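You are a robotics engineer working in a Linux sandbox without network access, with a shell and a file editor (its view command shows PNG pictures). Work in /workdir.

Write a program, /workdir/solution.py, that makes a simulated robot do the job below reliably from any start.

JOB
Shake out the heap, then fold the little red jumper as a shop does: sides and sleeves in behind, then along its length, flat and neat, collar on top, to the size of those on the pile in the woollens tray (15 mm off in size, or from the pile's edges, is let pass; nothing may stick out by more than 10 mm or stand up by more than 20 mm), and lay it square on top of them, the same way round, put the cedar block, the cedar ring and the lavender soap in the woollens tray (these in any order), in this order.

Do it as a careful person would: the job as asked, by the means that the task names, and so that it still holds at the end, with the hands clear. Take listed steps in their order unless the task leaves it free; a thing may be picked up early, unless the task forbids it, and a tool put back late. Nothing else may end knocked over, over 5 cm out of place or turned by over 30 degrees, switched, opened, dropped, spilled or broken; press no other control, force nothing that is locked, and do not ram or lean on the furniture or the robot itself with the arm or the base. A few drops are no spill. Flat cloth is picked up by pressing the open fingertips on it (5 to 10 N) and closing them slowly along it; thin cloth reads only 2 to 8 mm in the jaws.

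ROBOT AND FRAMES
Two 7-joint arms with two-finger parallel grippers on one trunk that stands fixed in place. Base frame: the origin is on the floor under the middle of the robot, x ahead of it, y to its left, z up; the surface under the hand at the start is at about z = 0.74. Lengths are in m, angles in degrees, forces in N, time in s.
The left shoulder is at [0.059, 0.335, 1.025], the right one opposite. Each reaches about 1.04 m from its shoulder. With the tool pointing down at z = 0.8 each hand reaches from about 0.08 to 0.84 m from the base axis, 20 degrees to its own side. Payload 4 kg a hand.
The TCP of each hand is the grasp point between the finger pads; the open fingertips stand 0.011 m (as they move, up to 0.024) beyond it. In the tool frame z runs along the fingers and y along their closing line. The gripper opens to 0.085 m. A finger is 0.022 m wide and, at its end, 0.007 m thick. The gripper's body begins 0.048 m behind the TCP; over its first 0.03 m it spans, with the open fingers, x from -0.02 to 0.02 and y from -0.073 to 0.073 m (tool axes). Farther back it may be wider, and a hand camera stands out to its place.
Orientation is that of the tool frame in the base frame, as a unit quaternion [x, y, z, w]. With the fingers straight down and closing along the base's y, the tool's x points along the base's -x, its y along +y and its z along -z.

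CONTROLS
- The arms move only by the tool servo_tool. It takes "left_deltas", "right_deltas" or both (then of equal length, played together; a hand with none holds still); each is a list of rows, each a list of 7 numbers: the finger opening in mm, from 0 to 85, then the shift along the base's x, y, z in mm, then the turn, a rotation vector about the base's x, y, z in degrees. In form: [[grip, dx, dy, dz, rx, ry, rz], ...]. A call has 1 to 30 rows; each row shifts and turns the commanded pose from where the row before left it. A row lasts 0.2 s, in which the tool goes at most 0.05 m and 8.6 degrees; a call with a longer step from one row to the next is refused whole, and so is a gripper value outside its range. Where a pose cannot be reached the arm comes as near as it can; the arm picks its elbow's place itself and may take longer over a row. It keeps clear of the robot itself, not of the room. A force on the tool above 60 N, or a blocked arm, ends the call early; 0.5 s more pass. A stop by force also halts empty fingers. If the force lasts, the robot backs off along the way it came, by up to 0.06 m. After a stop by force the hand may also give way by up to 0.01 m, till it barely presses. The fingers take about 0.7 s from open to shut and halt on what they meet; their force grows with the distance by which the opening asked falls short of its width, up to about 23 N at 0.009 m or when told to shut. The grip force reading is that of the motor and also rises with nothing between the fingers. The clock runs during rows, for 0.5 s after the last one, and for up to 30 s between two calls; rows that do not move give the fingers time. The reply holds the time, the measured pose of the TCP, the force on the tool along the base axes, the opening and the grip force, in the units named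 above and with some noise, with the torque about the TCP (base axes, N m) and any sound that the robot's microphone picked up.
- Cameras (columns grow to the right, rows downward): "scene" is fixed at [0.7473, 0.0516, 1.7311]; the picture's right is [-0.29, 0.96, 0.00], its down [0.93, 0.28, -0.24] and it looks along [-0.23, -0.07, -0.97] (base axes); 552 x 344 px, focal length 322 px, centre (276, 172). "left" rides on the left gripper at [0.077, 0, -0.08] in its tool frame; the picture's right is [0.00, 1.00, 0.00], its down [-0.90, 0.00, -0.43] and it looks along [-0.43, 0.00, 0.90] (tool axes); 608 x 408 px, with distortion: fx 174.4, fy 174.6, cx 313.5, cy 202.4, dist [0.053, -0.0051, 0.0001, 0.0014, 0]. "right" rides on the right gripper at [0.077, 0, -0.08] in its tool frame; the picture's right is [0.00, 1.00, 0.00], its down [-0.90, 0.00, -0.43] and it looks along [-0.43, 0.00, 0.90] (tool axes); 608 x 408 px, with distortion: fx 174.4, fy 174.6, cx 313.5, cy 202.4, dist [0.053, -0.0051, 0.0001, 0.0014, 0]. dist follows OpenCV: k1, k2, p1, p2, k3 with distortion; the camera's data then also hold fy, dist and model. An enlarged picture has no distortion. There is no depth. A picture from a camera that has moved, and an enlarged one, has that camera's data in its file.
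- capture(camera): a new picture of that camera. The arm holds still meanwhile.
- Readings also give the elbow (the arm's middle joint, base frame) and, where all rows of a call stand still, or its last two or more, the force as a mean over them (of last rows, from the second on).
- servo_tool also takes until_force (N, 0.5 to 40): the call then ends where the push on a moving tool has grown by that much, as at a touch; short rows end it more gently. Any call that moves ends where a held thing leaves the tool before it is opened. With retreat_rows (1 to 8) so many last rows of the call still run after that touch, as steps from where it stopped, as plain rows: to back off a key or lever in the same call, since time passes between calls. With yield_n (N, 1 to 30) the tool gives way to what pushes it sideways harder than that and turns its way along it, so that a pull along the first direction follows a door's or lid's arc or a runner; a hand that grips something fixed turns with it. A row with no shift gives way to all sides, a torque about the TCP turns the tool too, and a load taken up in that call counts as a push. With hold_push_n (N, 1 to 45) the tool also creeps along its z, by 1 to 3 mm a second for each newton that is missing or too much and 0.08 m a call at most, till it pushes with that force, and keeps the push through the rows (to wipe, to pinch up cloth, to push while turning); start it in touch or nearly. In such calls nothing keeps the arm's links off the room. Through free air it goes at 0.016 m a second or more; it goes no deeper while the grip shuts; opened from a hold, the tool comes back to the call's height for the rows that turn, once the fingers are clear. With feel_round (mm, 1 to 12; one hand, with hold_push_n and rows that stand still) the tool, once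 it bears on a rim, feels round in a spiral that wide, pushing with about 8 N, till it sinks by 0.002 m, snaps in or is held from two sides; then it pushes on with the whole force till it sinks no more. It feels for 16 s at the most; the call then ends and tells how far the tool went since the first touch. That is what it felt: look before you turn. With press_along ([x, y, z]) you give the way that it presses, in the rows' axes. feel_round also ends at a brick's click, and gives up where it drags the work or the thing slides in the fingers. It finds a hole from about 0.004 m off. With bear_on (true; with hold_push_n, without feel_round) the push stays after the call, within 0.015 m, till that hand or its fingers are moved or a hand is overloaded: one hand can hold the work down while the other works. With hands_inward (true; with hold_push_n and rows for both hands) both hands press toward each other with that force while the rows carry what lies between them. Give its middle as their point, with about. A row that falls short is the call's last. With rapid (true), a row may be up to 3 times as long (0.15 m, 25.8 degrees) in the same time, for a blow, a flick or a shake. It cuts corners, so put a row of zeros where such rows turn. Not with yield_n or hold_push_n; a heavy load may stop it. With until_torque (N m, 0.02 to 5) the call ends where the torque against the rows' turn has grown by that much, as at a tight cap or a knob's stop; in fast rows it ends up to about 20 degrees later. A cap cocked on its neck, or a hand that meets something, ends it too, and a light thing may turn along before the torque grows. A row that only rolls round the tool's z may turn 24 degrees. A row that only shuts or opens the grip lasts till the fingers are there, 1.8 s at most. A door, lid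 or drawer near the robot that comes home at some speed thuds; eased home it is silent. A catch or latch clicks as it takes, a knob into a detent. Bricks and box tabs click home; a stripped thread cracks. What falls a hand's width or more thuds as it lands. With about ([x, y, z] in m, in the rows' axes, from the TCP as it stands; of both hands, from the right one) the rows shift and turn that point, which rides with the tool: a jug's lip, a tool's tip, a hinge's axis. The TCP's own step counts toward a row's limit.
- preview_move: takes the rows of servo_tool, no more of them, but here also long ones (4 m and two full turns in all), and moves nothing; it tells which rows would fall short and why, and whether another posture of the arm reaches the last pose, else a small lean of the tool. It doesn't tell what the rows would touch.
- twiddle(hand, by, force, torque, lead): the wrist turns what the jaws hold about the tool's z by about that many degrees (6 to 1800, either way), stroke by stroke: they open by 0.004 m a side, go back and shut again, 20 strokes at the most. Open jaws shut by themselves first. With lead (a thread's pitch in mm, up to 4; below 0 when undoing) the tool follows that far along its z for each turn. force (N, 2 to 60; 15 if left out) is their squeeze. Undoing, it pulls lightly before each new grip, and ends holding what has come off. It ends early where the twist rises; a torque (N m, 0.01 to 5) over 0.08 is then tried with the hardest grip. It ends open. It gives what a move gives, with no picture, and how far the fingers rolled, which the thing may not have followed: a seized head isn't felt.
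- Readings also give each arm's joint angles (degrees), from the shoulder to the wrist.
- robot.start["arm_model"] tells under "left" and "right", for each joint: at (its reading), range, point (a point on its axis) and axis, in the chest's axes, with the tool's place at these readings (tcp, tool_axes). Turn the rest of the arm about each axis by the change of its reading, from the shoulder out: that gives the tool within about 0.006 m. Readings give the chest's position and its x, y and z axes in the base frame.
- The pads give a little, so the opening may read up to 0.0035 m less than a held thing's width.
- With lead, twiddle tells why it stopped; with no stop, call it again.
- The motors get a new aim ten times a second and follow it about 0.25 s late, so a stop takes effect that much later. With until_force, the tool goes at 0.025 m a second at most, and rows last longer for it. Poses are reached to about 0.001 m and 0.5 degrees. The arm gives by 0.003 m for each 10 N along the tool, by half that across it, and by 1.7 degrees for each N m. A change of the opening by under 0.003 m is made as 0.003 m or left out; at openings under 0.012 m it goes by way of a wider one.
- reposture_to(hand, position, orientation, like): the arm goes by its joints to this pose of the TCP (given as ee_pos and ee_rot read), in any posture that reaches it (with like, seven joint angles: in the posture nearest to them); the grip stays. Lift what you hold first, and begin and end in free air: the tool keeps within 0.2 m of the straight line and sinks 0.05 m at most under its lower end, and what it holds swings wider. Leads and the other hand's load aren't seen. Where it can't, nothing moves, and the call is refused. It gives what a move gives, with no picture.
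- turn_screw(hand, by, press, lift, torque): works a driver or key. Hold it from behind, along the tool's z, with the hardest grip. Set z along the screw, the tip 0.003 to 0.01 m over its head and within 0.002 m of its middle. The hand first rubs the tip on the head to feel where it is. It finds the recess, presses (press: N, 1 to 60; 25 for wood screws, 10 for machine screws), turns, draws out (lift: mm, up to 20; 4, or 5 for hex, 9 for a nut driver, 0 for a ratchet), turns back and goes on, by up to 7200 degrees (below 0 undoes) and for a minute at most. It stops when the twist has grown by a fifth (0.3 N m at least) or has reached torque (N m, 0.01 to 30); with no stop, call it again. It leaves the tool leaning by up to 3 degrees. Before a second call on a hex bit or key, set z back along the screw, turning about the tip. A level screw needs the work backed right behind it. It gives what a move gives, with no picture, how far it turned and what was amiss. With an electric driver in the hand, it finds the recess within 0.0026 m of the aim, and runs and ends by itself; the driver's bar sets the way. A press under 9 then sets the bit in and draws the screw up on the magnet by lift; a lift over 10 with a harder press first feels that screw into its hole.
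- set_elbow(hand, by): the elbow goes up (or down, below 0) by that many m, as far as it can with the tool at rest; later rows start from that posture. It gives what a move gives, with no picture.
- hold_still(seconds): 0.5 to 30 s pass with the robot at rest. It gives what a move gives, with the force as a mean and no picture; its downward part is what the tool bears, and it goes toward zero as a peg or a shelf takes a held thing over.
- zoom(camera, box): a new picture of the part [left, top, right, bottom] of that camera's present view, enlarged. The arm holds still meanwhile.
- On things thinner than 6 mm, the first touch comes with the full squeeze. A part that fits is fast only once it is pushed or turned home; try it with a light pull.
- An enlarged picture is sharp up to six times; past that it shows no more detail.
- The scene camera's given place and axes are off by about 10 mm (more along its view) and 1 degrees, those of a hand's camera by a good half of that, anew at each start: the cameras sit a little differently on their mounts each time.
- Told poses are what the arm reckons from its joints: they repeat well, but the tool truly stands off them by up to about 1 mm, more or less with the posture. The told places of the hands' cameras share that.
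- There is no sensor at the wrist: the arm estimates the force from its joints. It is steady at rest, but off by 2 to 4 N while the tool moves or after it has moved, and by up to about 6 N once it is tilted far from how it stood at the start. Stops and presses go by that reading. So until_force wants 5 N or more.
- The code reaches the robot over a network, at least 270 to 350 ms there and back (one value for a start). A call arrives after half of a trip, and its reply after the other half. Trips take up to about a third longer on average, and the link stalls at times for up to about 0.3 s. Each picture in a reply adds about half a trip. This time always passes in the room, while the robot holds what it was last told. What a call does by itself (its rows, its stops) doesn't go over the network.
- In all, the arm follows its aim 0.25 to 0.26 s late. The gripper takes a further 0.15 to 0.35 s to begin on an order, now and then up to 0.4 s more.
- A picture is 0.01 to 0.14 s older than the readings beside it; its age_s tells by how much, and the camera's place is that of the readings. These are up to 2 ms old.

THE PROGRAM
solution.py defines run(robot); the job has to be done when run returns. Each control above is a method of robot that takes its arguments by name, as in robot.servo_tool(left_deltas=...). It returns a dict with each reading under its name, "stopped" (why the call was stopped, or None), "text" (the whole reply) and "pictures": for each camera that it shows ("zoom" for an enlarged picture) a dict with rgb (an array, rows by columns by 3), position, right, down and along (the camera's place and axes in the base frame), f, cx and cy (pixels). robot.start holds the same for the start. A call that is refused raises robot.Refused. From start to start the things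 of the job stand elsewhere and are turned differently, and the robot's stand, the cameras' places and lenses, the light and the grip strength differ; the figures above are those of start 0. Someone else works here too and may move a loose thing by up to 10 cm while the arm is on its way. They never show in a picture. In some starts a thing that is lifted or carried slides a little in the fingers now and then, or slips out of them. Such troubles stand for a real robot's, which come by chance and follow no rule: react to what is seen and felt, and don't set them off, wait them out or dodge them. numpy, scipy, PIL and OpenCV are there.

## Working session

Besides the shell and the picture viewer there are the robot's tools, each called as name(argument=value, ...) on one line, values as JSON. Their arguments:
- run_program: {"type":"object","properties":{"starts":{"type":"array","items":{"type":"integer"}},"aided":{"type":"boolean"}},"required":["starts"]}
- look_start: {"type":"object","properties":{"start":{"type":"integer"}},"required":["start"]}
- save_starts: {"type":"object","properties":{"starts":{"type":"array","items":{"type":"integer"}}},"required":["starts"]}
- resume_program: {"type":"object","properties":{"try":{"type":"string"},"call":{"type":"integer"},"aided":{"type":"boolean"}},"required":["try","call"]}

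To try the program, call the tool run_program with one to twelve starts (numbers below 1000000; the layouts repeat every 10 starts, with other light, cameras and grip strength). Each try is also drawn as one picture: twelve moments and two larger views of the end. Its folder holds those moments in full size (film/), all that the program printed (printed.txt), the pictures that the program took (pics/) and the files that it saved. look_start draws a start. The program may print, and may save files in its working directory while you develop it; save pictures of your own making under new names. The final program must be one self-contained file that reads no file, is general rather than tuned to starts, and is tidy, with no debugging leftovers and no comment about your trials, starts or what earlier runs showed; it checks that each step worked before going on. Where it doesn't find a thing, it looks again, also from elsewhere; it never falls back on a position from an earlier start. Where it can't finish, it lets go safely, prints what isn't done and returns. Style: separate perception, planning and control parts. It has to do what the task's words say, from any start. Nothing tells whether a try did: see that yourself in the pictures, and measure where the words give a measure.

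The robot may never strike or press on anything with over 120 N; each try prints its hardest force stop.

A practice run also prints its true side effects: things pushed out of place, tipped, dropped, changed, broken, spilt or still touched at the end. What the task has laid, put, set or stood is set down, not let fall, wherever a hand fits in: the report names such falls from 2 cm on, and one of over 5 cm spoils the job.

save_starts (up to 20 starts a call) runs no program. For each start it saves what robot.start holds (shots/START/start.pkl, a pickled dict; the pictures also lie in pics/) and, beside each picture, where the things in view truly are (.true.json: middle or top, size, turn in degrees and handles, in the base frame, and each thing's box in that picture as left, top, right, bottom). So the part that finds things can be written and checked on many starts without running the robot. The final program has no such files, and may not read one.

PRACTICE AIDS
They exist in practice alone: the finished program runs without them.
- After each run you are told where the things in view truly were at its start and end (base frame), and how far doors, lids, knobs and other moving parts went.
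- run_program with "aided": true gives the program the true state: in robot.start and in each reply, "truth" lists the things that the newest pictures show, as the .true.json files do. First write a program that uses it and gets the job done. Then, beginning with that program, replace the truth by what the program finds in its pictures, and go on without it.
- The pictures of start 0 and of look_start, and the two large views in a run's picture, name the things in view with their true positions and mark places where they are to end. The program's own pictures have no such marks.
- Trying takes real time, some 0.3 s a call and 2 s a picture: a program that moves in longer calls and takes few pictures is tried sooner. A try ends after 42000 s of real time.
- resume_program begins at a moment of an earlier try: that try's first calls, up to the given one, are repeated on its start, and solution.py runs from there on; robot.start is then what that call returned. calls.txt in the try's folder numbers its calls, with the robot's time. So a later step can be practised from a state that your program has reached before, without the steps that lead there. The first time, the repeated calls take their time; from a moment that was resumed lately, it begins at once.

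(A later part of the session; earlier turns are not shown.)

```bash
cd /workdir/dev; cat src/35_paths.py src/40_grasp.py
```

```text
# --- shaking out and laying flat

LANE = 0.46          # the jumper is drawn out along this line across the table
FACING = {"left": 180, "right": 0}
HEM_NEAR, HEM_FAR = Frame(np.array([0.305, -0.325]), -8), Frame(np.array([0.68, -0.39]), 180)


def end_pinch(hand, end, camera, lean=0.0):
    """A pinch across the end of a strand of cloth, the camera as near an azimuth as that allows."""
    out = outward(hand, end.xy)
    camera = out + np.clip(wrap(camera - out) + np.clip(wrap(end.angle - camera, 180), -40, 40), -155, 155)
    return Pinch(end.xy, pinch_tool(hand, end.xy, camera, lean), 70, end.angle + 180)


def shake(at, height, times):
    """Up and down; `at` gives the hands' aims for a height."""
    top = at(height)
    return [Step(top, 0.1), *[pause(top, 1), Step(at(height - 0.1), FAST), pause(top, 1), Step(top, FAST)] * times]


def draw_path(start, height, shakes):
    """The right hand lets the jumper hang, shakes it and lays it down along the lane."""
    def hanging(h):
        return single("right", [LANE, -0.19 - height], h, tool(-90, 45))

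    laid = single("right", [LANE, -0.2], 0.025, tool(-70, 15))
    return [Step(raised({"right": start}, 0.1), 0.06), *shake(hanging, height, shakes), pause(laid, 2),
            Step(laid, BRISK), *let_go(laid, 70)]


def cuff_path(hold, start, last=0.63):
    """Both hands spread the sleeves, shake the body down and lay it with the hem toward the robot."""
    def spread(x, height):
        return hold.at([x, -0.155 - hold.span / 2], height, lean=12 - 25 * height, pitch=50 * height)

    laid = spread(last, 0.03)
    return [Step(raised(start, 0.08), 0.06), *shake(lambda h: spread(0.40, h), 0.41, 2), pause(HANDS, 1),
            Step(spread(0.27, 0.31), 0.06), Step(spread(0.46, 0.12), 0.05), Step(laid, 0.05), *let_go(laid, 50)]


def hem_pinches(frame, width, depth=0.003, opening=32):
    """Both hands across the hem, near its corners; a shallow pinch leaves the hem flat when it is let go."""
    line, pinches = 90 + wrap(frame.angle, 180), {}
    for hand in HANDS:
        xy = frame.world([0, depth]) + SIDE[hand] * (width / 2 - 0.014) * heading(line)
        pinches[hand] = Pinch(xy, pinch_tool(hand, xy, line + FACING[hand], 10), opening, frame.angle)
    return pinches


def hem_path(hold, frame, goal):
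    """Both hands lift the hem, shake the body and draw it out flat in the frame `goal`."""
    first, line = (90 + wrap(f.angle, 180) for f in (frame, goal))
    high, start = np.array([0.45, -0.39]), goal.world([0, 0.455])
    laid = hold.at(goal.world([0, 0.013]), 0.012, line)
    return [Step(hold.at(frame.world([0, 0.07]), 0.13, first), 0.06),
            *shake(lambda h: hold.at(high, h, line, pitch=15), 0.53, 1),
            Step(hold.at(start, 0.47, line), 0.05), pause(HANDS, 1), Step(hold.at(start, 0.40, line), 0.04),
            Step(laid, 0.055), *let_go(laid)]


def sleeve_plan(body, xy):
    """The hand, the pinch and the path that slide the left sleeve out from the shoulder."""
    hand = "right" if body.left > 0 else "left"
    pinch = Pinch(xy, pinch_tool(hand, xy, wrap(body.collar.angle, 180)), 70, body.collar.angle + 180)
    slide = [Step(single(hand, body.collar.world([body.left * u, v]), height, pinch.rot), 0.035)
             for u, v, height in ((0.2, 0.385, 0.02), (0.26, 0.345, 0.03))]
    return hand, pinch, slide + let_go(slide[-1].aims, 50)


# --- folding the sides in

@dataclass
class SideFold:
    """Both sides and sleeves go in behind in one move: the jumper, front up, is pinched at shoulder and hem
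    on the one fold line and lifted, so that this side falls behind it. It is then lowered to and fro:
    the other sleeve is laid first, the other side over that, and the chest on top."""
    shoulder: tuple = (0.090, 0.320)    # where the hands pinch, (u, v)
    hem: tuple = (0.062, 0.020)
    opening: float = 44
    pull: float = 0.007                 # how far each hand draws the fold line taut
    sleeve_turn: float = 0.375          # the hands' heights as the sleeve's fold and the other side's fold touch down
    side_turn: tuple = (0.198, 0.128)
    sleeve_shift: float = 0.03          # how far toward the hem the sleeve is laid
    speed: float = 0.04

    def pinches(self, body):
        side = body.left
        places = sorted([body.collar.world(np.multiply(self.shoulder, [side, 1])),
                         body.hem.world(np.multiply(self.hem, [side, 1]))], key=lambda xy: xy[0])
        camera, middle = azimuth(places[1] - places[0]), np.mean(places, axis=0)
        return {hand: Pinch(xy, pinch_tool(hand, xy, camera), self.opening, azimuth(middle - xy))
                for hand, xy in zip(HANDS, places)}

    def path(self, hold, body):
        """The steps from the pinch on, and the frame in which they lay the strip."""
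        frame, side = body.hem, body.left
        hands = ("right", "left") if side > 0 else ("left", "right")
        angle, middle = (-22, [0.47, -0.33]) if side > 0 else (60, [0.46, -0.38])
        goal = Frame(middle - 0.18 * heading(angle), angle)
        half, hem_half = self.shoulder[0], self.hem[0]
        first = self.hem[1] - self.pull

        def at(frame, us, heights, shift=0.0):
            length = np.sqrt((hold.span + 2 * self.pull) ** 2 - np.ptp(us) ** 2 - np.ptp(heights) ** 2)
            return hold.between({hand: np.r_[frame.world([side * u, v - shift]), height] for hand, u, v, height
                                 in zip(hands, us, (first + length, first), heights)}, lean=0)

        def between(part):
            turned = frame.angle + part * wrap(goal.angle - frame.angle)
            centre = frame.world([0, 0.17]) + part * (goal.world([0, 0.17]) - frame.world([0, 0.17]))
            return Frame(centre - 0.17 * heading(turned), turned)

        drop = self.side_turn[0] - self.side_turn[1]
        out = self.sleeve_turn - self.side_turn[0] - half
        start = out - (0.49 - self.sleeve_turn)
        count = 1 + int(abs(wrap(goal.angle - frame.angle)) / 15)
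        lift = [Step(at(frame, (0.07, 0.05), (0.12, 0.12)), 0.06), Step(at(frame, (0, 0), (0.32, 0.32)), BRISK),
                *[Step(at(between(part), (start, start), [0.53] * 2, part * self.sleeve_shift), 0.07)
                  for part in np.arange(count + 1) / count],
                pause(HANDS, 3)]
        laid = at(goal, (half, hem_half), (0.02, 0.02))
        lay = [at(goal, (start, start), (0.49, 0.49 - drop / 2), self.sleeve_shift),
               at(goal, (out, out), (self.sleeve_turn, self.sleeve_turn - drop / 2), self.sleeve_shift),
               at(goal, (-half, -hem_half), self.side_turn), laid]
        return [*lift, *[Step(aims, self.speed) for aims in lay], *let_go(laid)], goal


# --- folding along the length, onto the pile

@dataclass
class LengthFold:
    """The strip is pinched at both edges half way along and lifted, so that its halves hang back to back.
    They are drawn onto the pile from its far side, the collar's half on top."""
    top: float = 0.158                  # from the pinches to the top of the collar
    inset: float = 0.014
    opening: float = 70
    lean: float = 14
    squeeze: float = 0.0
    landing: tuple = ((0.24, 0.19), (0.15, 0.14), (0.06, 0.07), (0.0, 0.025))    # (way still to go, height)
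    ridge: float = -0.066               # where the hands end, from the pile's middle
    speed: float = 0.04

    def pinches(self, strip):
        frame, v = strip.hem, strip.neck[1] - self.top
        pinches = {}
        for hand, side in SIDE.items():
            edge = np.median(strip.cloth.side(frame, side, v + np.linspace(-0.02, 0.02, 5)))
            xy = frame.world([side * (edge - self.inset), v])
            pinches[hand] = Pinch(xy, pinch_tool(hand, xy, frame.angle - 90, 14 * side), self.opening,
                                  frame.angle - 90 * side)
        return pinches

    def path(self, hold, middle, line, shift, pile):
        """The steps from the pinch on; `shift` is how far the hands' middle lies left of the strip's."""
        def over_pile(way, height):
            held = replace(hold, span=hold.span - self.squeeze * (way > 0))
            return held.at(pile.world([shift, self.ridge + way]), PILE_TOP + height, pile.angle + 90, lean=self.lean)

        laid = over_pile(*self.landing[-1])
        return [Step(hold.at(middle, 0.23, line, lean=self.lean), 0.04), Step(over_pile(self.landing[0][0], 0.23), EASY),
                pause(HANDS, 3), *[Step(over_pile(*place), self.speed) for place in self.landing], *let_go(laid)]


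GRASP_LEAN = 30
CARRY_HEIGHT = 0.04


@dataclass
class Grasp:
    """A grasp of a small thing: the camera's side, which the fingers lean to, and the width between them."""
    hand: str
    xy: np.ndarray
    camera: float
    width: float

    def at(self, height, grip=None):
        """The hand with the thing's foot at that height."""
        rot = tool(self.camera, GRASP_LEAN)
        tips = self.xy + 0.004 * heading(self.camera)
        return {self.hand: Aim(tips_at(tips, height + 0.0025, rot, self.width), rot, grip)}

    def possible(self):
        return reaches(self.hand, self.xy, tool(self.camera, GRASP_LEAN))


def plan_grasp(hand, thing, others):
    """The grasp with most room for the fingers, by the thing's ends if it can; None if it is out of reach."""
    length, width, _ = 1000 * np.array(THING_SIZE[thing.name])
    out = outward(hand, thing.xy)
    sides = [(thing.angle + 90, length), (thing.angle, width)] if length > width else \
        [(out + turn, width) for turn in (0, 30, -30, 60, -60)]
    grasps = [Grasp(hand, thing.xy, out + wrap(camera - out, 180), across) for camera, across in sides]

    def room(grasp):
        fingers = Frame(grasp.xy, grasp.camera).world(np.outer([1, -1], [grasp.width / 2000 + 0.012, 0]))
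        return min([0.045] + [norm(finger - other.xy) for finger in fingers for other in others])

    return max(filter(Grasp.possible, grasps), key=room, default=None)


def plan_parking(grasp, thing, others, tray):
    """A free place beyond the tray for a thing in the right hand, turned so that the left one can take it."""
    camera = -25 if grasp.width > 33 or thing.name == "cedar ring" else 65
    spots = [np.array([tray.corners()[:, 0].max() + ahead, y]) for ahead in (0.06, 0.09, 0.12)
             for y in np.arange(-0.06, 0.17, 0.02)]
    places = [replace(grasp, xy=xy, camera=camera) for xy in spots]
    return max(filter(Grasp.possible, places), key=lambda p: min([0.09] + [norm(p.xy - o.xy) for o in others]))


def plan_berth(grasp, tray, pile, index):
    """A place for a thing in the left hand in the tray's free strip left of the pile, and the way in."""
    beside = tray.frame.local(pile.corners())[:, 0].max() + 0.006
    middle = (beside + tray.size[0] / 2 - TRAY_WALL) / 2
    berth, entry = tray.frame.world([[middle, 0.072 * index - 0.06], [middle + 0.015, tray.size[1] / 2 + 0.05]])
    return replace(grasp, xy=berth, camera=tray.frame.angle - 90), entry
```

```bash
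cd /workdir/dev; cat src/50_control.py
```

```text
# ----------------------------------------------------------------- control

class Arms:
    """Plays steps as servo rows, keeps the commanded poses and takes pictures."""

    POSTURE = {"left": [-5, 35, -50, 88, 15, 65, 10], "right": [-95, 25, -115, 100, 28, 72, -20]}

    def __init__(self, robot):
        self.robot = robot
        self.reply = robot.start
        self.settled = set()
        self.mount = {hand: np.zeros(6) for hand in HANDS}
        self.aim = {hand: Aim(*self.measured(hand), min(85.0, round(self.width(hand)))) for hand in HANDS}

    def measured(self, hand):
        return np.array(self.reply[hand + "_ee_pos"]), Rotation.from_quat(self.reply[hand + "_ee_rot"])

    def width(self, hand):
        return 1000 * self.reply[hand + "_width"]

    def holds(self, hand):
        return self.aim[hand].grip == 0 and self.width(hand) > 0.7

    def tips(self, hand):
        aim = self.aim[hand]
        return aim.pos + tip_reach(aim.grip) * aim.rot.apply(UP)

    def look(self, camera):
        return View(self.robot.capture(camera=camera)["pictures"][camera], self.mount[camera])

    def look_closer(self, camera, view, points):
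        """An enlarged picture of the points; `view` is that camera's present view."""
        reply = self.robot.zoom(camera=camera, box=view.box(points))
        return View(reply["pictures"]["zoom"], self.mount[camera])

    def reposture(self, hand, aim):
        """Takes a free hand to a pose in its working posture, from which servo moves let it drift."""
        pos, rot = self.measured(hand)
        if hand in self.settled and norm(pos - aim.pos) < 0.005 and (rot * aim.rot.inv()).magnitude() < 0.02:
            return
        try:
            self.reply = self.robot.reposture_to(hand=hand, position=aim.pos.tolist(),
                                                 orientation=aim.rot.as_quat().tolist(), like=self.POSTURE[hand])
            self.aim[hand] = Aim(*self.measured(hand), self.aim[hand].grip)
        except self.robot.Refused:
            self.go(Step({hand: aim}, BRISK))
        self.settled.add(hand)

    def move(self, *steps, touching=False, longest=13, **options):
        """Plays the steps in calls of `longest` rows at most. Returns None if all went through, else why they ended."""
        hands = [hand for hand in HANDS if any(hand in step.aims for step in steps)]
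        track = [{hand: self.aim[hand] for hand in hands}]
        for step in steps:
            track += self._divide(track[-1], step)
        calls = np.array_split(np.arange(1, len(track)), -(-(len(track) - 1) // longest))
        for rows in calls:
            ended = self._play([track[row] for row in rows], touching or rows is not calls[-1], options)
            if ended:
                return ended
        return None

    def go(self, *steps, **options):
        """Plays steps that have to go through."""
        ended = self.move(*steps, **options)
        if ended:
            raise Setback(f"a move ended early: {ended}")

    def pinch(self, pinches, *before):
        """Pinches cloth with one hand or both; returns the hands that came up empty."""
        steps = pinch_steps(pinches)
        self.go(*before, Step(raised(steps[0].aims, 0.05, max(p.opening for p in pinches.values())), 0.1), steps[0])
        if self.move(*steps[1:], touching=True):
            self.move(pause(pinches, 1, 0), pause(pinches, 1), touching=True)
        return [hand for hand in pinches if not self.holds(hand)]

    @staticmethod
    def _stride(a, b):
        return b.pos - a.pos, (b.rot * a.rot.inv()).as_rotvec(degrees=True)

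    def _divide(self, start, step):
        """The poses of a step, row by row."""
        turn_limit = 8.4 if step.speed <= EASY else 22.0
        count = step.rows
        while True:
            poses = [{} for _ in range(count)]
            worst = 0.0
            for hand, first in start.items():
                given = {k: v for k, v in vars(step.aims.get(hand, Aim())).items() if v is not None}
                goal = replace(first, **given)
                goal.rot = within_reach(hand, goal.pos, goal.rot)
                shift, turn = self._stride(first, goal)
                if abs(yaw(hand, goal) - yaw(hand, first)) > 180 and norm(turn) > 90:
                    turn *= 1 - 360 / norm(turn)
                last = first
                for row, pose in enumerate(poses, 1):
                    part = row / count
                    pos = first.pos + part * shift
                    rot = within_reach(hand, pos, Rotation.from_rotvec(part * turn, degrees=True) * first.rot)
                    pose[hand] = Aim(pos, rot, first.grip + part * (goal.grip - first.grip))
                    moved, turned = self._stride(last, pose[hand])
                    worst = max(worst, norm(moved) / step.speed, norm(turned) / turn_limit)
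                    last = pose[hand]
            if worst <= 1 or count >= 120:
                return poses
            count = min(120, max(count + 1, int(np.ceil(count * worst))))

    def _play(self, poses, touching, options):
        rows = {}
        for hand in poses[0]:
            aims = [self.aim[hand]] + [pose[hand] for pose in poses]
            strides = [self._stride(a, b) for a, b in zip(aims, aims[1:])]
            rows[hand + "_deltas"] = [[float(np.clip(aim.grip, 0, 85)), *(1000 * shift).tolist(), *turn.tolist()]
                                      for aim, (shift, turn) in zip(aims[1:], strides)]
            if any(norm(shift) > 0.0499 or norm(turn) > 8.55 for shift, turn in strides):
                options = dict(options, rapid=True)
        try:
            self.reply = self.robot.servo_tool(**rows, **options)
            ended = self.reply["stopped"]
        except self.robot.Refused as refusal:
            self.reply, ended = self.robot.hold_still(seconds=0.5), str(refusal)
        self.settled -= set(poses[0])
        for hand, aim in poses[-1].items():
            miss, twist = map(norm, self._stride(aim, Aim(*self.measured(hand))))
            if miss > 0.014 or twist > 5:
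                ended = ended or "fell short"
        for hand, aim in poses[-1].items():
            pos, rot = self.measured(hand)
            if ended:
                self.aim[hand] = Aim(pos, rot, aim.grip)
            else:
                self.aim[hand] = aim if touching or norm(aim.pos - pos) < 0.0025 else replace(aim, pos=pos)
        return ended
```

```bash
cd /workdir/dev; cat src/60_job.py
```

```text
# --------------------------------------------------------------------- job

class Job:
    """The steps of the job, each checked by a look or by the fingers."""

    WORK = np.array([0.48, -0.40])

    def __init__(self, robot):
        self.arms = Arms(robot)
        self.tray = self.pile = None

    # --- getting ready

    def get_ready(self):
        """Brings the arms into their working posture and finds how their cameras sit."""
        arms = self.arms
        views = [(hand, View(arms.reply["pictures"][hand])) for hand in HANDS]
        for hand in ("right", "left"):
            arms.reposture(hand, Aim(np.array([0.44, 0.33 * SIDE[hand], 1.08]), tool(0)))
        for hand in HANDS:
            side = SIDE[hand]
            for pos, rot in (([0.58, 0.08 * side, 1.12], tool(0, 10)), ([0.62, 0.10 * side, 1.0], tool(-90 * side, 15)),
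                             ([0.62, 0.05 * side, 0.93], tool(0, 15)), ([0.60, 0.0, 0.98], tool(90 * side, 15, 0))):
                arms.go(Step({hand: Aim(np.array(pos), rot)}, BRISK))
                views.append((hand, arms.look(hand)))
            arms.go(Step({hand: Aim(np.array([0.42, 0.38 * side, 1.1]), tool(0))}, BRISK))
        arms.mount.update(calibrate([(hand, thing) for hand, view in views for thing in find_things(view)]))

    def measure_pile(self):
        arms = self.arms
        for x, y in ((0.37, 0.02), (0.37, -0.03), (0.40, 0.07), (0.33, 0.0)):
            arms.go(Step({"left": Aim(np.array([x, y, 1.12]), tool(0), 85)}, BRISK))
            view = arms.look("left")
            self.tray = find_tray(view)
            self.pile = self.tray and find_pile(view, self.tray)
            if self.pile:
                return
        raise Setback("the pile in the tray wasn't found")

    # --- looking and holding

    def clear(self, hand):
        """Takes a hand out of the other one's way."""
        self.arms.reposture(hand, REST if hand == "left" else lookout(self.WORK))

    def see_cloth(self, around=WORK, height=0.004, closer=True):
        """The jumper from above."""
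        arms = self.arms
        if norm(arms.aim["left"].pos - REST.pos) > 0.01:
            arms.go(Step({"left": REST}, FAST))
        self.clear("left")
        for xy in (around, self.WORK - [0, 0.3]):
            arms.reposture("right", lookout(xy))
            cloth = Cloth(arms.look("right"), height)
            if cloth.area > 0.008:
                margin = [above(xy + shift, 0) for xy in cloth.outline()[::5] for shift in (-0.025, 0.025)]
                return Cloth(arms.look_closer("right", cloth.view, margin), height) if closer else cloth
        raise Setback("the jumper isn't in view")

    def take(self, pinches):
        """Pinches till every hand holds cloth, each time wider, deeper and farther in."""
        before = []
        for _ in range(3):
            empty = self.arms.pinch(pinches, *before)
            if not empty:
                return
            before = let_go({hand: self.arms.aim[hand] for hand in empty}, 40)
            pinches = {hand: replace(p, xy=p.xy + 0.007 * heading(p.inward), floor=p.floor - 0.001,
                                     opening=min(80, p.opening + 14)) for hand, p in pinches.items() if hand in empty}
        raise Setback("the fingers don't get hold of the cloth")

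    def take_both(self, pinches):
        """Pinches with both hands; returns how they hold the cloth, their middle and the azimuth of their line."""
        self.take(pinches)
        left, right = (self.arms.tips(hand)[:2] for hand in HANDS)
        line = azimuth(left - right) % 360
        cameras = {hand: camera_side(self.arms.aim[hand].rot) - line for hand in HANDS}
        return Hold(norm(left - right), cameras), (left + right) / 2, line

    # --- shaking out

    def grab_heap(self):
        arms = self.arms
        for height in (0.022, 0.008, -0.002):
            xy = self.see_cloth(closer=False).thickest()
            rot = pinch_tool("right", xy, -60)
            arms.go(Step(single("right", xy, 0.16, rot, 85), FAST), Step(single("right", xy, 0.085, rot), EASY))
            arms.move(Step(single("right", xy, height, rot), 0.03))
            arms.move(pause(["right"], 1, 0))
            if arms.holds("right"):
                return
            arms.go(*let_go({"right": arms.aim["right"]}, 85))
        raise Setback("the fingers don't get hold of the heap")

    def draw_out(self, height, shakes):
        """Hangs the jumper from where it is held, and then from its far end, till it lies from cuff to cuff."""
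        arms = self.arms
        for _ in range(5):
            arms.move(*draw_path(arms.aim["right"], height, shakes), longest=9)
            cloth = self.see_cloth([LANE, -0.5])
            near, far = (strand_end(cloth.points, heading(90 * side)) for side in (1, -1))
            print('strand', near, far, norm(near.xy - far.xy))
            if norm(near.xy - far.xy) > 0.61:
                return near, far
            self.take({"right": end_pinch("right", far, -90)})
            height, shakes = 0.76, 1
        raise Setback("the cuffs weren't found")

    def find_the_hem(self):
        """Spreads the jumper by its cuffs till its hem shows; returns the hem's frame and width."""
        arms = self.arms
        self.grab_heap()
        height, shakes = 0.55, 2
        for _ in range(3):
            near, far = self.draw_out(height, shakes)
            hold = self.take_both({"left": end_pinch("left", near, -90, 15), "right": end_pinch("right", far, 90)})[0]
            arms.go(*cuff_path(Hold(np.clip(hold.span + 0.02, 0.64, 0.73), FACING), dict(arms.aim)), longest=11)
            cloth = self.see_cloth([LANE, -0.5])
            hem = find_hem(cloth, 0)
            print('hem', hem)
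            if hem:
                return hem
            self.take({"right": end_pinch("right", strand_end(cloth.points, heading(-90)), -90)})
            height, shakes = 0.76, 2
        raise Setback("the hem doesn't show")

    def lay_by_hem(self, hem, goal):
        """Takes the hem by its corners and lays the jumper anew; returns how it lies and its hem."""
        frame, width = hem
        hold = self.take_both(hem_pinches(frame, width))[0]
        self.arms.go(*hem_path(replace(hold, span=HEM_WIDTH - 0.024), frame, goal))
        cloth = self.see_cloth(goal.world([0, 0.2]))
        hem = find_hem(cloth, goal.angle)
        print('hem', hem)
        if not hem:
            raise Setback("the hem doesn't show")
        return Body.measure(cloth, hem[0], BELOW_ARMS), hem

    def lay_face_up(self, hem, tries=4):
        """Lays the jumper flat on its back. Drawing it out the other way turns it over."""
        goal, other = HEM_NEAR, HEM_FAR
        for _ in range(tries):
            body, hem = self.lay_by_hem(hem, goal)
            print('body', body.hem, body.neck, body.collar.angle, body.collar_misfit, body.seam, body.lies_flat())
            if body.front_up and body.lies_flat():
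                return body
            if not body.front_up:
                goal, other = other, goal
        raise Setback("the jumper doesn't come to lie flat")

    def bare_shoulder(self, body):
        """Slides the left sleeve away from where the shoulder is to be pinched."""
        for _ in range(3):
            if body.shoulder_bare():
                return body
            xy = body.trailing_sleeve()
            if xy is None:
                break
            hand, pinch, path = sleeve_plan(body, xy)
            self.take({hand: pinch})
            self.arms.go(*path)
            body = Body.measure(self.see_cloth(body.hem.world([0, 0.2])), body.hem, BELOW_ARMS)
            print('sleeve', body.hem, body.neck, body.collar.angle, body.collar_misfit, body.seam, body.lies_flat())
        raise Setback("a sleeve stays on the shoulder")

    # --- folding

    def fold_sides(self, body, fold):
        hold = self.take_both(fold.pinches(body))[0]
        steps, goal = fold.path(hold, body)
        self.arms.go(*steps)
        return Body.measure(self.see_cloth(goal.world([0, 0.18]), 0.01), goal, WHOLE_LENGTH)

    def fold_onto_pile(self, strip, fold):
        hold, middle, line = self.take_both(fold.pinches(strip))
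        shift = strip.hem.local(middle)[0] - extent(strip.cloth, strip.hem)[:, 0].mean()
        self.arms.go(*fold.path(hold, middle, line, shift, self.pile.frame))

    # --- the small things

    def see_things(self, hand, around, height=1.08):
        arms = self.arms
        self.clear(OTHER[hand])
        rot = tool(outward(hand, around), 15)
        arms.go(Step(single(hand, around - 0.04 * heading(outward(hand, around)), height - TABLE, rot, 85), BRISK))
        return find_things(arms.look(hand))

    def pick(self, hand, thing):
        """Picks a small thing up; returns the grasp and the others in view, or None if that didn't work."""
        arms = self.arms
        for _ in range(3):
            things = self.see_things(hand, thing.xy, 0.93)
            found = [t for t in things if t.name == thing.name]
            if not found:
                return None
            if norm(found[0].xy - thing.xy) < 0.04:
                break
            thing = found[0]
        grasp = plan_grasp(hand, found[0], [t for t in things if t.name != thing.name])
        if not grasp:
            return None
        arms.go(Step(grasp.at(0.08, grasp.width + 20), BRISK), Step(grasp.at(0.03)))
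        if not arms.move(Step(grasp.at(0), 0.01), until_force=9):
            arms.move(pause([hand], 1, grasp.width - 12))
            if self.grips(grasp) and not arms.move(Step(grasp.at(CARRY_HEIGHT), 0.015)) and self.grips(grasp):
                return grasp
        arms.go(pause([hand], 1, grasp.width + 20), Step(grasp.at(0.11)))
        return None

    def grips(self, grasp):
        return abs(self.arms.width(grasp.hand) - grasp.width) < 6

    def set_down(self, place, floor, *by_way_of):
        """Carries the held thing low to its place and sets it down; tells whether it stayed in the hand."""
        arms = self.arms
        back = replace(place, xy=place.xy - 0.015 * heading(place.camera))
        way = [replace(place, xy=xy) for xy in by_way_of] + [back]
        held = not arms.move(*[Step(p.at(CARRY_HEIGHT), 0.04) for p in way], Step(place.at(0.028), SLOW))
        if held and self.grips(place):
            arms.move(Step(place.at(floor - 0.001), 0.006), until_force=6)
            held = self.grips(place)
            arms.go(pause([place.hand], 1, place.width + 14), Step(place.at(0.03), SLOW), Step(back.at(0.06), 0.03))
        arms.go(Step(raised({place.hand: arms.aim[place.hand]}, 0.1)))
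        return held

    def park(self, thing, things):
        """The right hand moves a thing to where it is out of the way and the left one can reach it."""
        grasp = self.pick("right", thing)
        if grasp:
            self.set_down(plan_parking(grasp, thing, [t for t in things if t is not thing], self.tray), 0.0)

    def make_room(self):
        for _ in range(4):
            things = self.see_things("right", np.array([0.66, -0.08]))
            in_the_way = [thing for thing in things if thing.xy[1] < -0.11]
            if not in_the_way:
                return
            self.park(in_the_way[0], things)

    def put_things(self):
        """Puts the small things in the tray; returns the names of those that it couldn't."""
        names = list(THING_SIZE)
        left = list(names)
        for attempt in range(12):
            things = self.see_things("left", np.array([[0.66, 0.0], [0.6, -0.15], [0.68, 0.15]][attempt % 3]))
            things = [t for t in things if np.abs(self.tray.frame.local(t.xy) / self.tray.size).max() > 0.5]
            print('things', [(t.name, t.xy, t.angle) for t in things])
            for thing in things[attempt % max(len(things), 1):][:1]:
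                if not plan_grasp("left", thing, []):
                    self.park(thing, things)
                    continue
                grasp = self.pick("left", thing)
                if not grasp:
                    continue
                berth, entry = plan_berth(grasp, self.tray, self.pile, names.index(thing.name))
                if self.set_down(berth, TRAY_FLOOR, entry):
                    left = [name for name in left if name != thing.name]
            if not left:
                break
        return left
```

```bash
cd /workdir/dev; cat e6.py; echo ------; cat dry.py; echo ------; cat devwrap.py var.py; echo -----; cat mock.py
```

```text
def variant(robot):
    return VAR.get(round(robot.start['pictures']['scene']['f'],1),0)%12
class Exp(Job):
    def flip(s,F,side,v,e,line,opening=32,last=0.012):
        p=edge_pinch(F.world([side*e,v]),F.angle+90*side,opening)
        print('flip',side,v,e,line)
        s.take({'right':p})
        s.arms.go(*flip_path(p,F.world([side*(2*line-e+0.012),v]),last))
    def hem_flip(s,cloth,F,side,line):
        e=cloth.side(F,side,[0.035])[0]
        if e>line+0.008: s.flip(F,side,0.035,min(e,0.14),line)
    def spread(s,cloth,F,side,hinge,last):
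        end,d=find_cuff(cloth,F,side); print('cuff',side,end,d,hinge)
        p=end_pinch('right',end,0 if hinge or side>0 else 170)
        s.take({'right':p})
        return spread_path(F,side,p.xy,(camera_side(p.rot),100 if side>0 and not hinge else F.angle+115*side),last,0.15 if hinge else 0.05)
    def carry(s,F,side,start,h,before=()):
        there,home=sleeve_path(F,side,start,h,np.array([s.across,s.v_far]),s.rise,np.array([0.0,0.085]))
        s.arms.go(*before,*there)
        s.peek(F)
        s.arms.go(*home)
    def peek(s,F):
        s.robot.zoom(camera='scene',box=s.scene.box([above(F.world(p),0) for p in((.25,-.03),(-.25,-.03),(.25,.4),(-.25,.4))]))
    def tidy(s,F,rounds):
        W=s.HALF_WIDTH
        for i in range(rounds+1):
            cloth=s.see_cloth(); F=fit_strip(cloth,F,W,0.31)
            vs=np.arange(0.015,0.33,0.01); E=np.array([cloth.side(F,side,vs) for side in (1,-1)])
            print('strip',F); print(np.round(1000*E).astype(int))
            j,n=np.unravel_index(np.argmax(ndimage.uniform_filter1d(E,3,axis=1)),E.shape)
            if E[j,n]<W+0.011 or i==rounds: return cloth,F
            s.flip(F,1-2*j,np.clip(vs[n],0.025,0.31),E[j,n],W-0.004,40,0.018)
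    def fold(s,cloth,F,k):
        W=s.HALF_WIDTH; hinge=k%2==1; hem_first=(k//2)%2==0
        s.across=(0.15,0.17,0.19)[k%3]; s.v_far=(0.16,0.13)[(k//3)%2]; s.rise=(0.225,0.25)[(k//6)%2]
        print('fold variant',hinge,hem_first,s.across,s.v_far,s.rise)
        st=s.spread(cloth,F,1,hinge,0.02); s.arms.go(*st,*let_go(st[-1].aims,60))
        cloth=s.see_cloth()
        if hem_first:
            s.hem_flip(cloth,F,-1,W); cloth=s.see_cloth()
        st=s.spread(cloth,F,-1,hinge,0.085); s.arms.go(*st); s.robot.zoom(camera='scene',box=s.scene.box([above(F.world(p),0) for p in((.42,-.03),(-.42,-.03),(.42,.4),(-.42,.4))]))
        print('   spread truth',s.robot.truth['little red jumper']['lies_open'])
        s.carry(F,-1,s.arms.tips('right')[:2],0.085); cloth=s.see_cloth()
        s.hem_flip(cloth,F,1 if hem_first else -1,W); cloth=s.see_cloth()
        end,d=find_cuff(cloth,F,1); print('cuff',end,d)
        p=end_pinch('right',end,-65); s.take({'right':p})
        s.carry(F,1,p.xy,0.0)
        if not hem_first:
            cloth=s.see_cloth(); s.hem_flip(cloth,F,1,W)
        return s.tidy(F,3)
    def finish(s,cloth,F,k):
        a=s.arms; W=s.HALF_WIDTH; V1=k%4==3; us=np.array([-1,1])*(W-0.021)
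        lo,hi=cloth.ends(F,0.18,us); top=cloth.ends(F,0.18,[-.02,0,.02])[1].mean(); print('ends',lo,hi,top)
        if V1:
            hold,mid,line=s.take_both(corner_pinches(F.world(np.c_[us,hi]),F.angle,90,44,24))
            a.go(*fold_path(hold,mid,F.world([0,0.018]),line))
        else:
            hold,mid,line=s.take_both(corner_pinches(F.world(np.c_[us,lo]),F.angle+180,90,40,24))
            a.go(*fold_path(hold,mid,F.world([0,min(top-0.017,hi.mean()-0.008)]),line))
        cloth=s.see_cloth(); v0=0.09 if V1 else 0.27
        vs=v0+np.arange(-0.07,0.071,0.02); E=np.array([cloth.side(F,side,vs) for side in (1,-1)]); print(np.round(1000*E).astype(int))
        c=np.median(E[0]-E[1])/2; us=us+c
        lo,hi=cloth.ends(F,v0,us); L=np.ptp(np.median(cloth.ends(F,v0,np.linspace(-.06,.06,9)+c),axis=1)); print('packet',lo,hi,L)
        roll=(0,10)[(k//4)%2]
        hold,mid,line=s.take_both(corner_pinches(F.world(np.c_[us,lo if V1 else hi]),F.angle+180*V1,90,(56,66,48)[k%3],24,roll,-0.002))
        way=heading(F.angle+(0 if V1 else 180))
        up,down=pile_path(hold,[(mid+0.03*way,0.07),(mid+0.09*way,0.15),(mid+0.13*way,0.26)],line,s.pile.frame,0.18,0.016,1 if V1 else -1)
        a.go(*up); G=s.pile.frame
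        s.robot.zoom(camera='scene',box=s.scene.box([above(G.world(p),z) for p in((.15,.15),(-.15,-.2),(.15,-.2),(-.15,.15)) for z in (0,.25)]))
        a.go(*down)
        a.go(Step({'right':Aim(np.array([0.44,-0.35,1.05]),tool(0))},FAST))
        s.inspect()
        if k%2==0:
            # pat
            for uv in ((0.05,0.04),(-0.05,0.04),(0,-0.05)):
                xy=G.world(uv); r=tool(G.angle)
                a.go(Step(single('left',xy,0.125,r,60),BRISK)); a.move(Step(single('left',xy,0.075,r),0.025)); a.go(Step(single('left',xy,0.13,r),EASY))
            s.inspect()
    def inspect(s):
        a=s.arms; G=s.pile.frame
        a.go(Step({'left':Aim(np.r_[G.world([0.0,-0.07]),1.1],tool(G.angle),85)},BRISK))
        v=a.look('left'); a.look_closer('left',v,[above(p,0.04) for p in s.tray.corners()])
        print('final',s.robot.truth['little red jumper'],s.robot.truth['folded jumper'])
        a.go(Step({'left':Aim(np.r_[G.world([0.13,0.0]),0.92],tool(-90,50),85)},BRISK)); v=a.look('left'); a.look_closer('left',v,[above(p,z) for p in s.pile.corners(0.015) for z in (0.02,0.11)])
def run(robot):
    job=Exp(robot); job.robot=robot; a=job.arms; k=variant(robot); print('variant',k)
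    job.scene=View(robot.start['pictures']['scene'])
    a.LIFT=(0,0.012,0)[k%3]; a.NUDGE=(0.0016,0,0.0016)[k%3]
    low=(0.40,0.36,0.44)[(k//4)%3]; job.hem_path=lambda h,f,l:hem_path(h,f,l,low); print('low',low,'lift',a.LIFT)
    job.get_ready(); job.measure_pile(); print(job.pile,job.tray,a.mount)
    job.make_room()
    try:
        cloth,F=job.lay_face_down(job.find_the_hem(),2)
        cloth,F=job.fold(cloth,F,k)
        job.finish(cloth,F,k)
    except Setback as e:
        print('SETBACK',_tb.format_exc()); a.move(*let_go(dict(a.aim),60))
    print('left over',job.put_things())
------
# ---- dry run: synthetic cloth pictures, hands kept above the real heap
import inspect as _ins
_rng=np.random.default_rng(0); _n={}
def _body(r,l):
    """outline with sleeves: 't' trailing, 'n' natural, 'f' folded"""
    def half(m):
        if m=='f': return np.array([[0,0],[.09,0],[.09,.1],[.11,.22],[.09,.28],[.088,.338],[.061,.352],[.047,.369],[0,.356]])
        sl={'t':[[.20,.25],[.19,.42],[.15,.42],[.15,.33]],'n':[[.37,.13],[.39,.17]]}[m]
        return np.vstack([[[0,0]],HALF_BODY[:4],sl,HALF_BODY[4:]])
    return np.vstack([half(r),half(l)[::-1]*[-1,1]])
def _see(s,around=Job.WORK,closer=True):
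    a=s.arms; fr=_ins.stack()[1]; who=fr.function; i=_n[who]=_n.get(who,-1)+1; R=lambda m:_rng.uniform(-m,m)
    if norm(a.aim["left"].pos - REST.pos) > 0.01: a.go(Step({"left": REST}, FAST))
    s.clear('left'); a.reposture('right',lookout(around))
    p,r=a.measured('right'); cam=dict(a.robot.start['pictures']['right']); cam.update(position=p+r.apply([.077,0,-.08]),right=r.apply([0,1,0]),down=r.apply([-.903,0,-.43]),along=r.apply([-.43,0,.903]))
    far=Frame(np.array([.685+R(.005),-.40+R(.005)]),180+R(2))
    if who=='grab_heap': P=np.array([.46,-.32])+0.08*heading(np.arange(0,360,30)).T
    elif who=='draw_out':
        e=(-.66+R(.1),-.9)[min(i,1)]; x=.46+R(.06); P=np.array([[.44,-.18],[.48,-.18],[.52,-.5],[x+.02,e],[x-.02,e],[.4,-.5]])
    elif who=='find_the_hem':
        TH=np.array([[0,0],[.1285,0],[.14,.1],[.25,.18],[.38,.18],[.38,.21],[0,.206]]); P=Frame(np.array([.34+R(.03),-.52+R(.04)]),R(20)).world(np.vstack([TH,TH[::-1]*[-1,1]]))
    elif who=='move_by_hem':
        P=(far if fr.frame.f_locals['collarward']==180 else Frame(np.array([.42,-.208]),-100+R(4))).world(_body('t','t'))
    elif who=='fold': P=far.world(_body('n','t'))
    elif who=='tidy': P=far.world(_body('f','f')*[[1,1],[.85,1]][min(i,1)])
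    elif who=='finish': P=far.world(np.array([[1,0],[1,1],[-1,1],[-1,0]])*[.088,.18]+[0,0 if fr.frame.f_locals['V1'] else .185])
    im=np.full_like(cam['rgb'],150); v=View(cam); P=np.vstack([np.linspace(a_,b,10) for a_,b in zip(P,np.roll(P,-1,0))])
    cv2.fillPoly(im,[np.clip(v.project([above(x,.004) for x in P]),-3000,3000).round().astype(np.int32)],(120,40,20))
    cam['rgb']=im; print('see',who,i); return Cloth(View(cam))
def seam_scores(view,frame):
    _n['seam']=_n.get('seam',0)+1; return [0.03 if _n['seam']==1 else 0,0]
Exp.see_cloth=_see; Exp.peek=lambda s,F:None; Exp.inspect=lambda s:None
Arms.holds=lambda s,h:True
_tips_at=tips_at
def _high(xy,height,rot,opening=0): return _tips_at(xy,max(height,DRY),rot,opening)
DRY=0.115
_fth=Exp.find_the_hem; _pt=Exp.put_things
def _fth2(s):
    global tips_at,_rng; _rng=np.random.default_rng(variant(s.robot)); tips_at=_high; return _fth(s)
def _pt2(s):
    global tips_at; tips_at=_tips_at; r=_pt(s)
    a=s.arms; a.go(Step({'left':Aim(np.r_[s.tray.frame.world([0.06,-0.07]),1.05],tool(0),85)},BRISK)); v=a.look('left'); a.look_closer('left',v,[above(p,0.02) for p in s.tray.corners(0.01)])
    return r
Exp.find_the_hem=_fth2; Exp.put_things=_pt2
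------

# ---- development wrapper
import time as _time, builtins as _b, traceback as _tb
_LOG=open('log.txt','w')
np.set_printoptions(precision=3, suppress=True, linewidth=200)
def print(*a,**k): _b.print(*a,file=_LOG,flush=True)
class _Proxy:
    def __init__(s,r): s._r=r; s.start=r.start; s.Refused=r.Refused; s.n=0; s.truth={}; s._t(r.start); s.t0=_time.time()
    def _t(s,o):
        T=o.get('truth')
        if T:
            for t in (T['things'] if isinstance(T,dict) else T):
                if t['name'] not in s.truth or 'folded' not in t['name'] or t['centre'][2]>0.77: s.truth[t['name']]=t
    def __getattr__(s,name):
        def f(**kw):
            t=_time.time(); o=getattr(s._r,name)(**kw); s.n+=1; s._t(o)
            if name in('capture','zoom'):
                j=s.truth.get('little red jumper') if o.get('truth') else None
                print(f"[{s.n}] {name} {kw['camera']}", *( ['T',str(j['own_corners']).replace(' ',''),j['neck'],j['lies_open'],j['top_z']] if j and name=='capture' else []))
            elif name=='preview_move': print(f"[{s.n}] preview",o['text'])
            else:
                n=len(kw.get('left_deltas') or kw.get('right_deltas') or [])
                hs=[h for h in HANDS if h+'_deltas' in kw or kw.get('hand')==h] or HANDS
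                print(f"[{s.n}] {name[:5]} n{n}{'r' if kw.get('rapid') else ''} {_time.time()-t:.0f}s t={o['time_s']}",*[f"{h[0].upper()}{np.round(o[h+'_ee_pos'],3).tolist()} w{1000*o[h+'_width']:.1f} F{o[h+'_wrist_force']} q{np.round(o[h+'_joint angles']).astype(int).tolist()}".replace(', ',',') for h in hs])
                extra=[l for l in o['text'].split('\n') if l and not l.startswith(('time_s','left_','right_','chest','right joints allow','left joints allow','truth'))]
                if extra: print('     text:',' | '.join(extra)[:300])
            return o
        return f
_run=run
_play0=Arms._play
def _play1(s,poses,touching,options):
    e=_play0(s,poses,touching,options)
    if e=='fell short': print('     SHORT',{h:(a.pos,round(norm(s._stride(a,Aim(*s.measured(h)))[1]),1)) for h,a in poses[-1].items()})
    return e
Arms._play=_play1
def run(robot):
    p=_Proxy(robot)
    try: _run(p)
    except Exception: print(_tb.format_exc()); _b.print('EXC',_tb.format_exc().strip().split('\n')[-1])
    print('real',round(_time.time()-p.t0))

VAR={322.0: 0, 391.9: 1, 301.6: 2, 297.3: 3, 387.3: 4, 308.5: 5, 295.2: 6, 401.3: 7, 342.0: 8, 303.6: 9, 415.2: 10, 457.0: 11, 384.5: 12, 288.3: 13, 472.6: 18, 327.2: 15, 398.6: 16, 269.2: 17, 441.4: 19}
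-----
import sys,os,pickle,numpy as np,cv2,importlib.util
sys.path.insert(0,'/workdir/dev')
from kin import Kin
from scipy.spatial.transform import Rotation as Rot
class Mock:
    class Refused(Exception): pass
    def __init__(s,n=0):
        s.start=pickle.load(open(f'/workdir/shots/{n}/start.pkl','rb'))
        s.K={h:Kin(s.start['arm_model'][h]) for h in('left','right')}; s.q={h:s.K[h].at.copy() for h in s.K}; s.g={h:85 for h in s.K}; s.t=0; s.awake=0
    def pose(s,h): x,R,_,_=s.K[h].fk(s.q[h]); return x,Rot.from_matrix(R)
    def out(s,**k):
        o={'stopped':None,'text':'','time_s':round(s.t,1),'pictures':{}}
        for h in s.K:
            p,r=s.pose(h); o.update({h+'_ee_pos':p.round(4).tolist(),h+'_ee_rot':r.as_quat().tolist(),h+'_width':max(s.g[h]+(10 if 12<s.g[h]<39 else 0),5)/1000,h+'_wrist_force':[0,0,0],h+'_joint angles':np.degrees(s.q[h]).round().tolist()})
        o.update(k); return o
    def reposture_to(s,hand,position,orientation,like=None):
        q=L=np.radians(like)
        for _ in range(8): q,e=s.K[hand].ik(np.array(position),Rot.from_quat(orientation),q+0.3*(L-q))
        s.q[hand]=q; assert e<2e-3,e; s.t+=3; return s.out()
    def hold_still(s,seconds): s.t+=seconds; return s.out()
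    def servo_tool(s,rapid=False,**kw):
        held=min(s.g.values())==0
        for h in s.K:
            rows=kw.get(h+'_deltas')
            if not rows: continue
            assert len(rows)<=30; p,r=s.pose(h); n=len(rows)
            for w in rows:
                k=3 if rapid else 1
                assert np.linalg.norm(w[1:4])<=50*k and np.linalg.norm(w[4:])<=8.6*k and 0<=w[0]<=85,w
                p=p+np.array(w[1:4])/1000; r=Rot.from_rotvec(w[4:],degrees=True)*r; s.g[h]=w[0]
                s.q[h],e=s.K[h].ik(p,r,s.q[h])
                if e>3e-3: print('unreach',h,p.round(3),round(e,3),np.degrees(s.q[h]).round())
        s.t+=0.85+0.2*n
        if held or min(s.g.values())==0: s.awake+=0.85+0.2*n
        return s.out()
    def cam(s,c):
        cam=dict(s.start['pictures'][c])
        if c!='scene':
            p,r=s.pose(c); cam.update(position=p+r.apply([.077,0,-.08]),right=r.apply([0,1,0]),down=r.apply([-.903,0,-.43]),along=r.apply([-.43,0,.903]))
        cam['rgb']=np.full_like(cam['rgb'],150); return cam
    def truth(s): return [{'name':'little red jumper','own_corners':[],'neck':0,'lies_open':1,'top_z':.75}]
    def capture(s,camera): s.t+=.5; return s.out(pictures={camera:s.cam(camera)},truth=s.truth())
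    def zoom(s,camera,box): s.t+=.5; return s.out(pictures={'zoom':s.cam('scene')},truth=s.truth())
if __name__=='__main__':
    os.chdir('/tmp'); sp=importlib.util.spec_from_file_location('sol','/workdir/solution.py'); sol=importlib.util.module_from_spec(sp); sys.modules['sol']=sol; sp.loader.exec_module(sol)
    sol.find_tray=lambda v:sol.Box(sol.Frame(np.array([.42,.05]),2),np.array([.27,.29]))
    sol.find_pile=lambda v,t:sol.Box(sol.Frame(np.array([.44,.02]),2),np.array([.171,.176]))
    TH={'cedar block':([.666,.179],30),'cedar ring':([.747,-.148],0),'lavender soap':([.717,-.227],100)}
    sol.find_things=lambda v,**k:[sol.Thing(n,np.array(xy),a,v.project(sol.above(xy,.0095))[0],v) for n,(xy,a) in TH.items()]
    sol.calibrate=lambda s:{}
    pk,sd=sol.Job.pick,sol.Job.set_down
    def pick(s,h,t): s.cur=t.name; return pk(s,h,t)
    def set_down(s,p,f,*a): TH[s.cur]=(p.xy,65); return sd(s,p,f,*a)
    sol.Job.pick,sol.Job.set_down=pick,set_down
    m=Mock(int(sys.argv[1]) if len(sys.argv)>1 else 0); sol.run(m); print('awake',m.awake,'t',m.t)
    if len(sys.argv)<3: print(open('log.txt').read())
```

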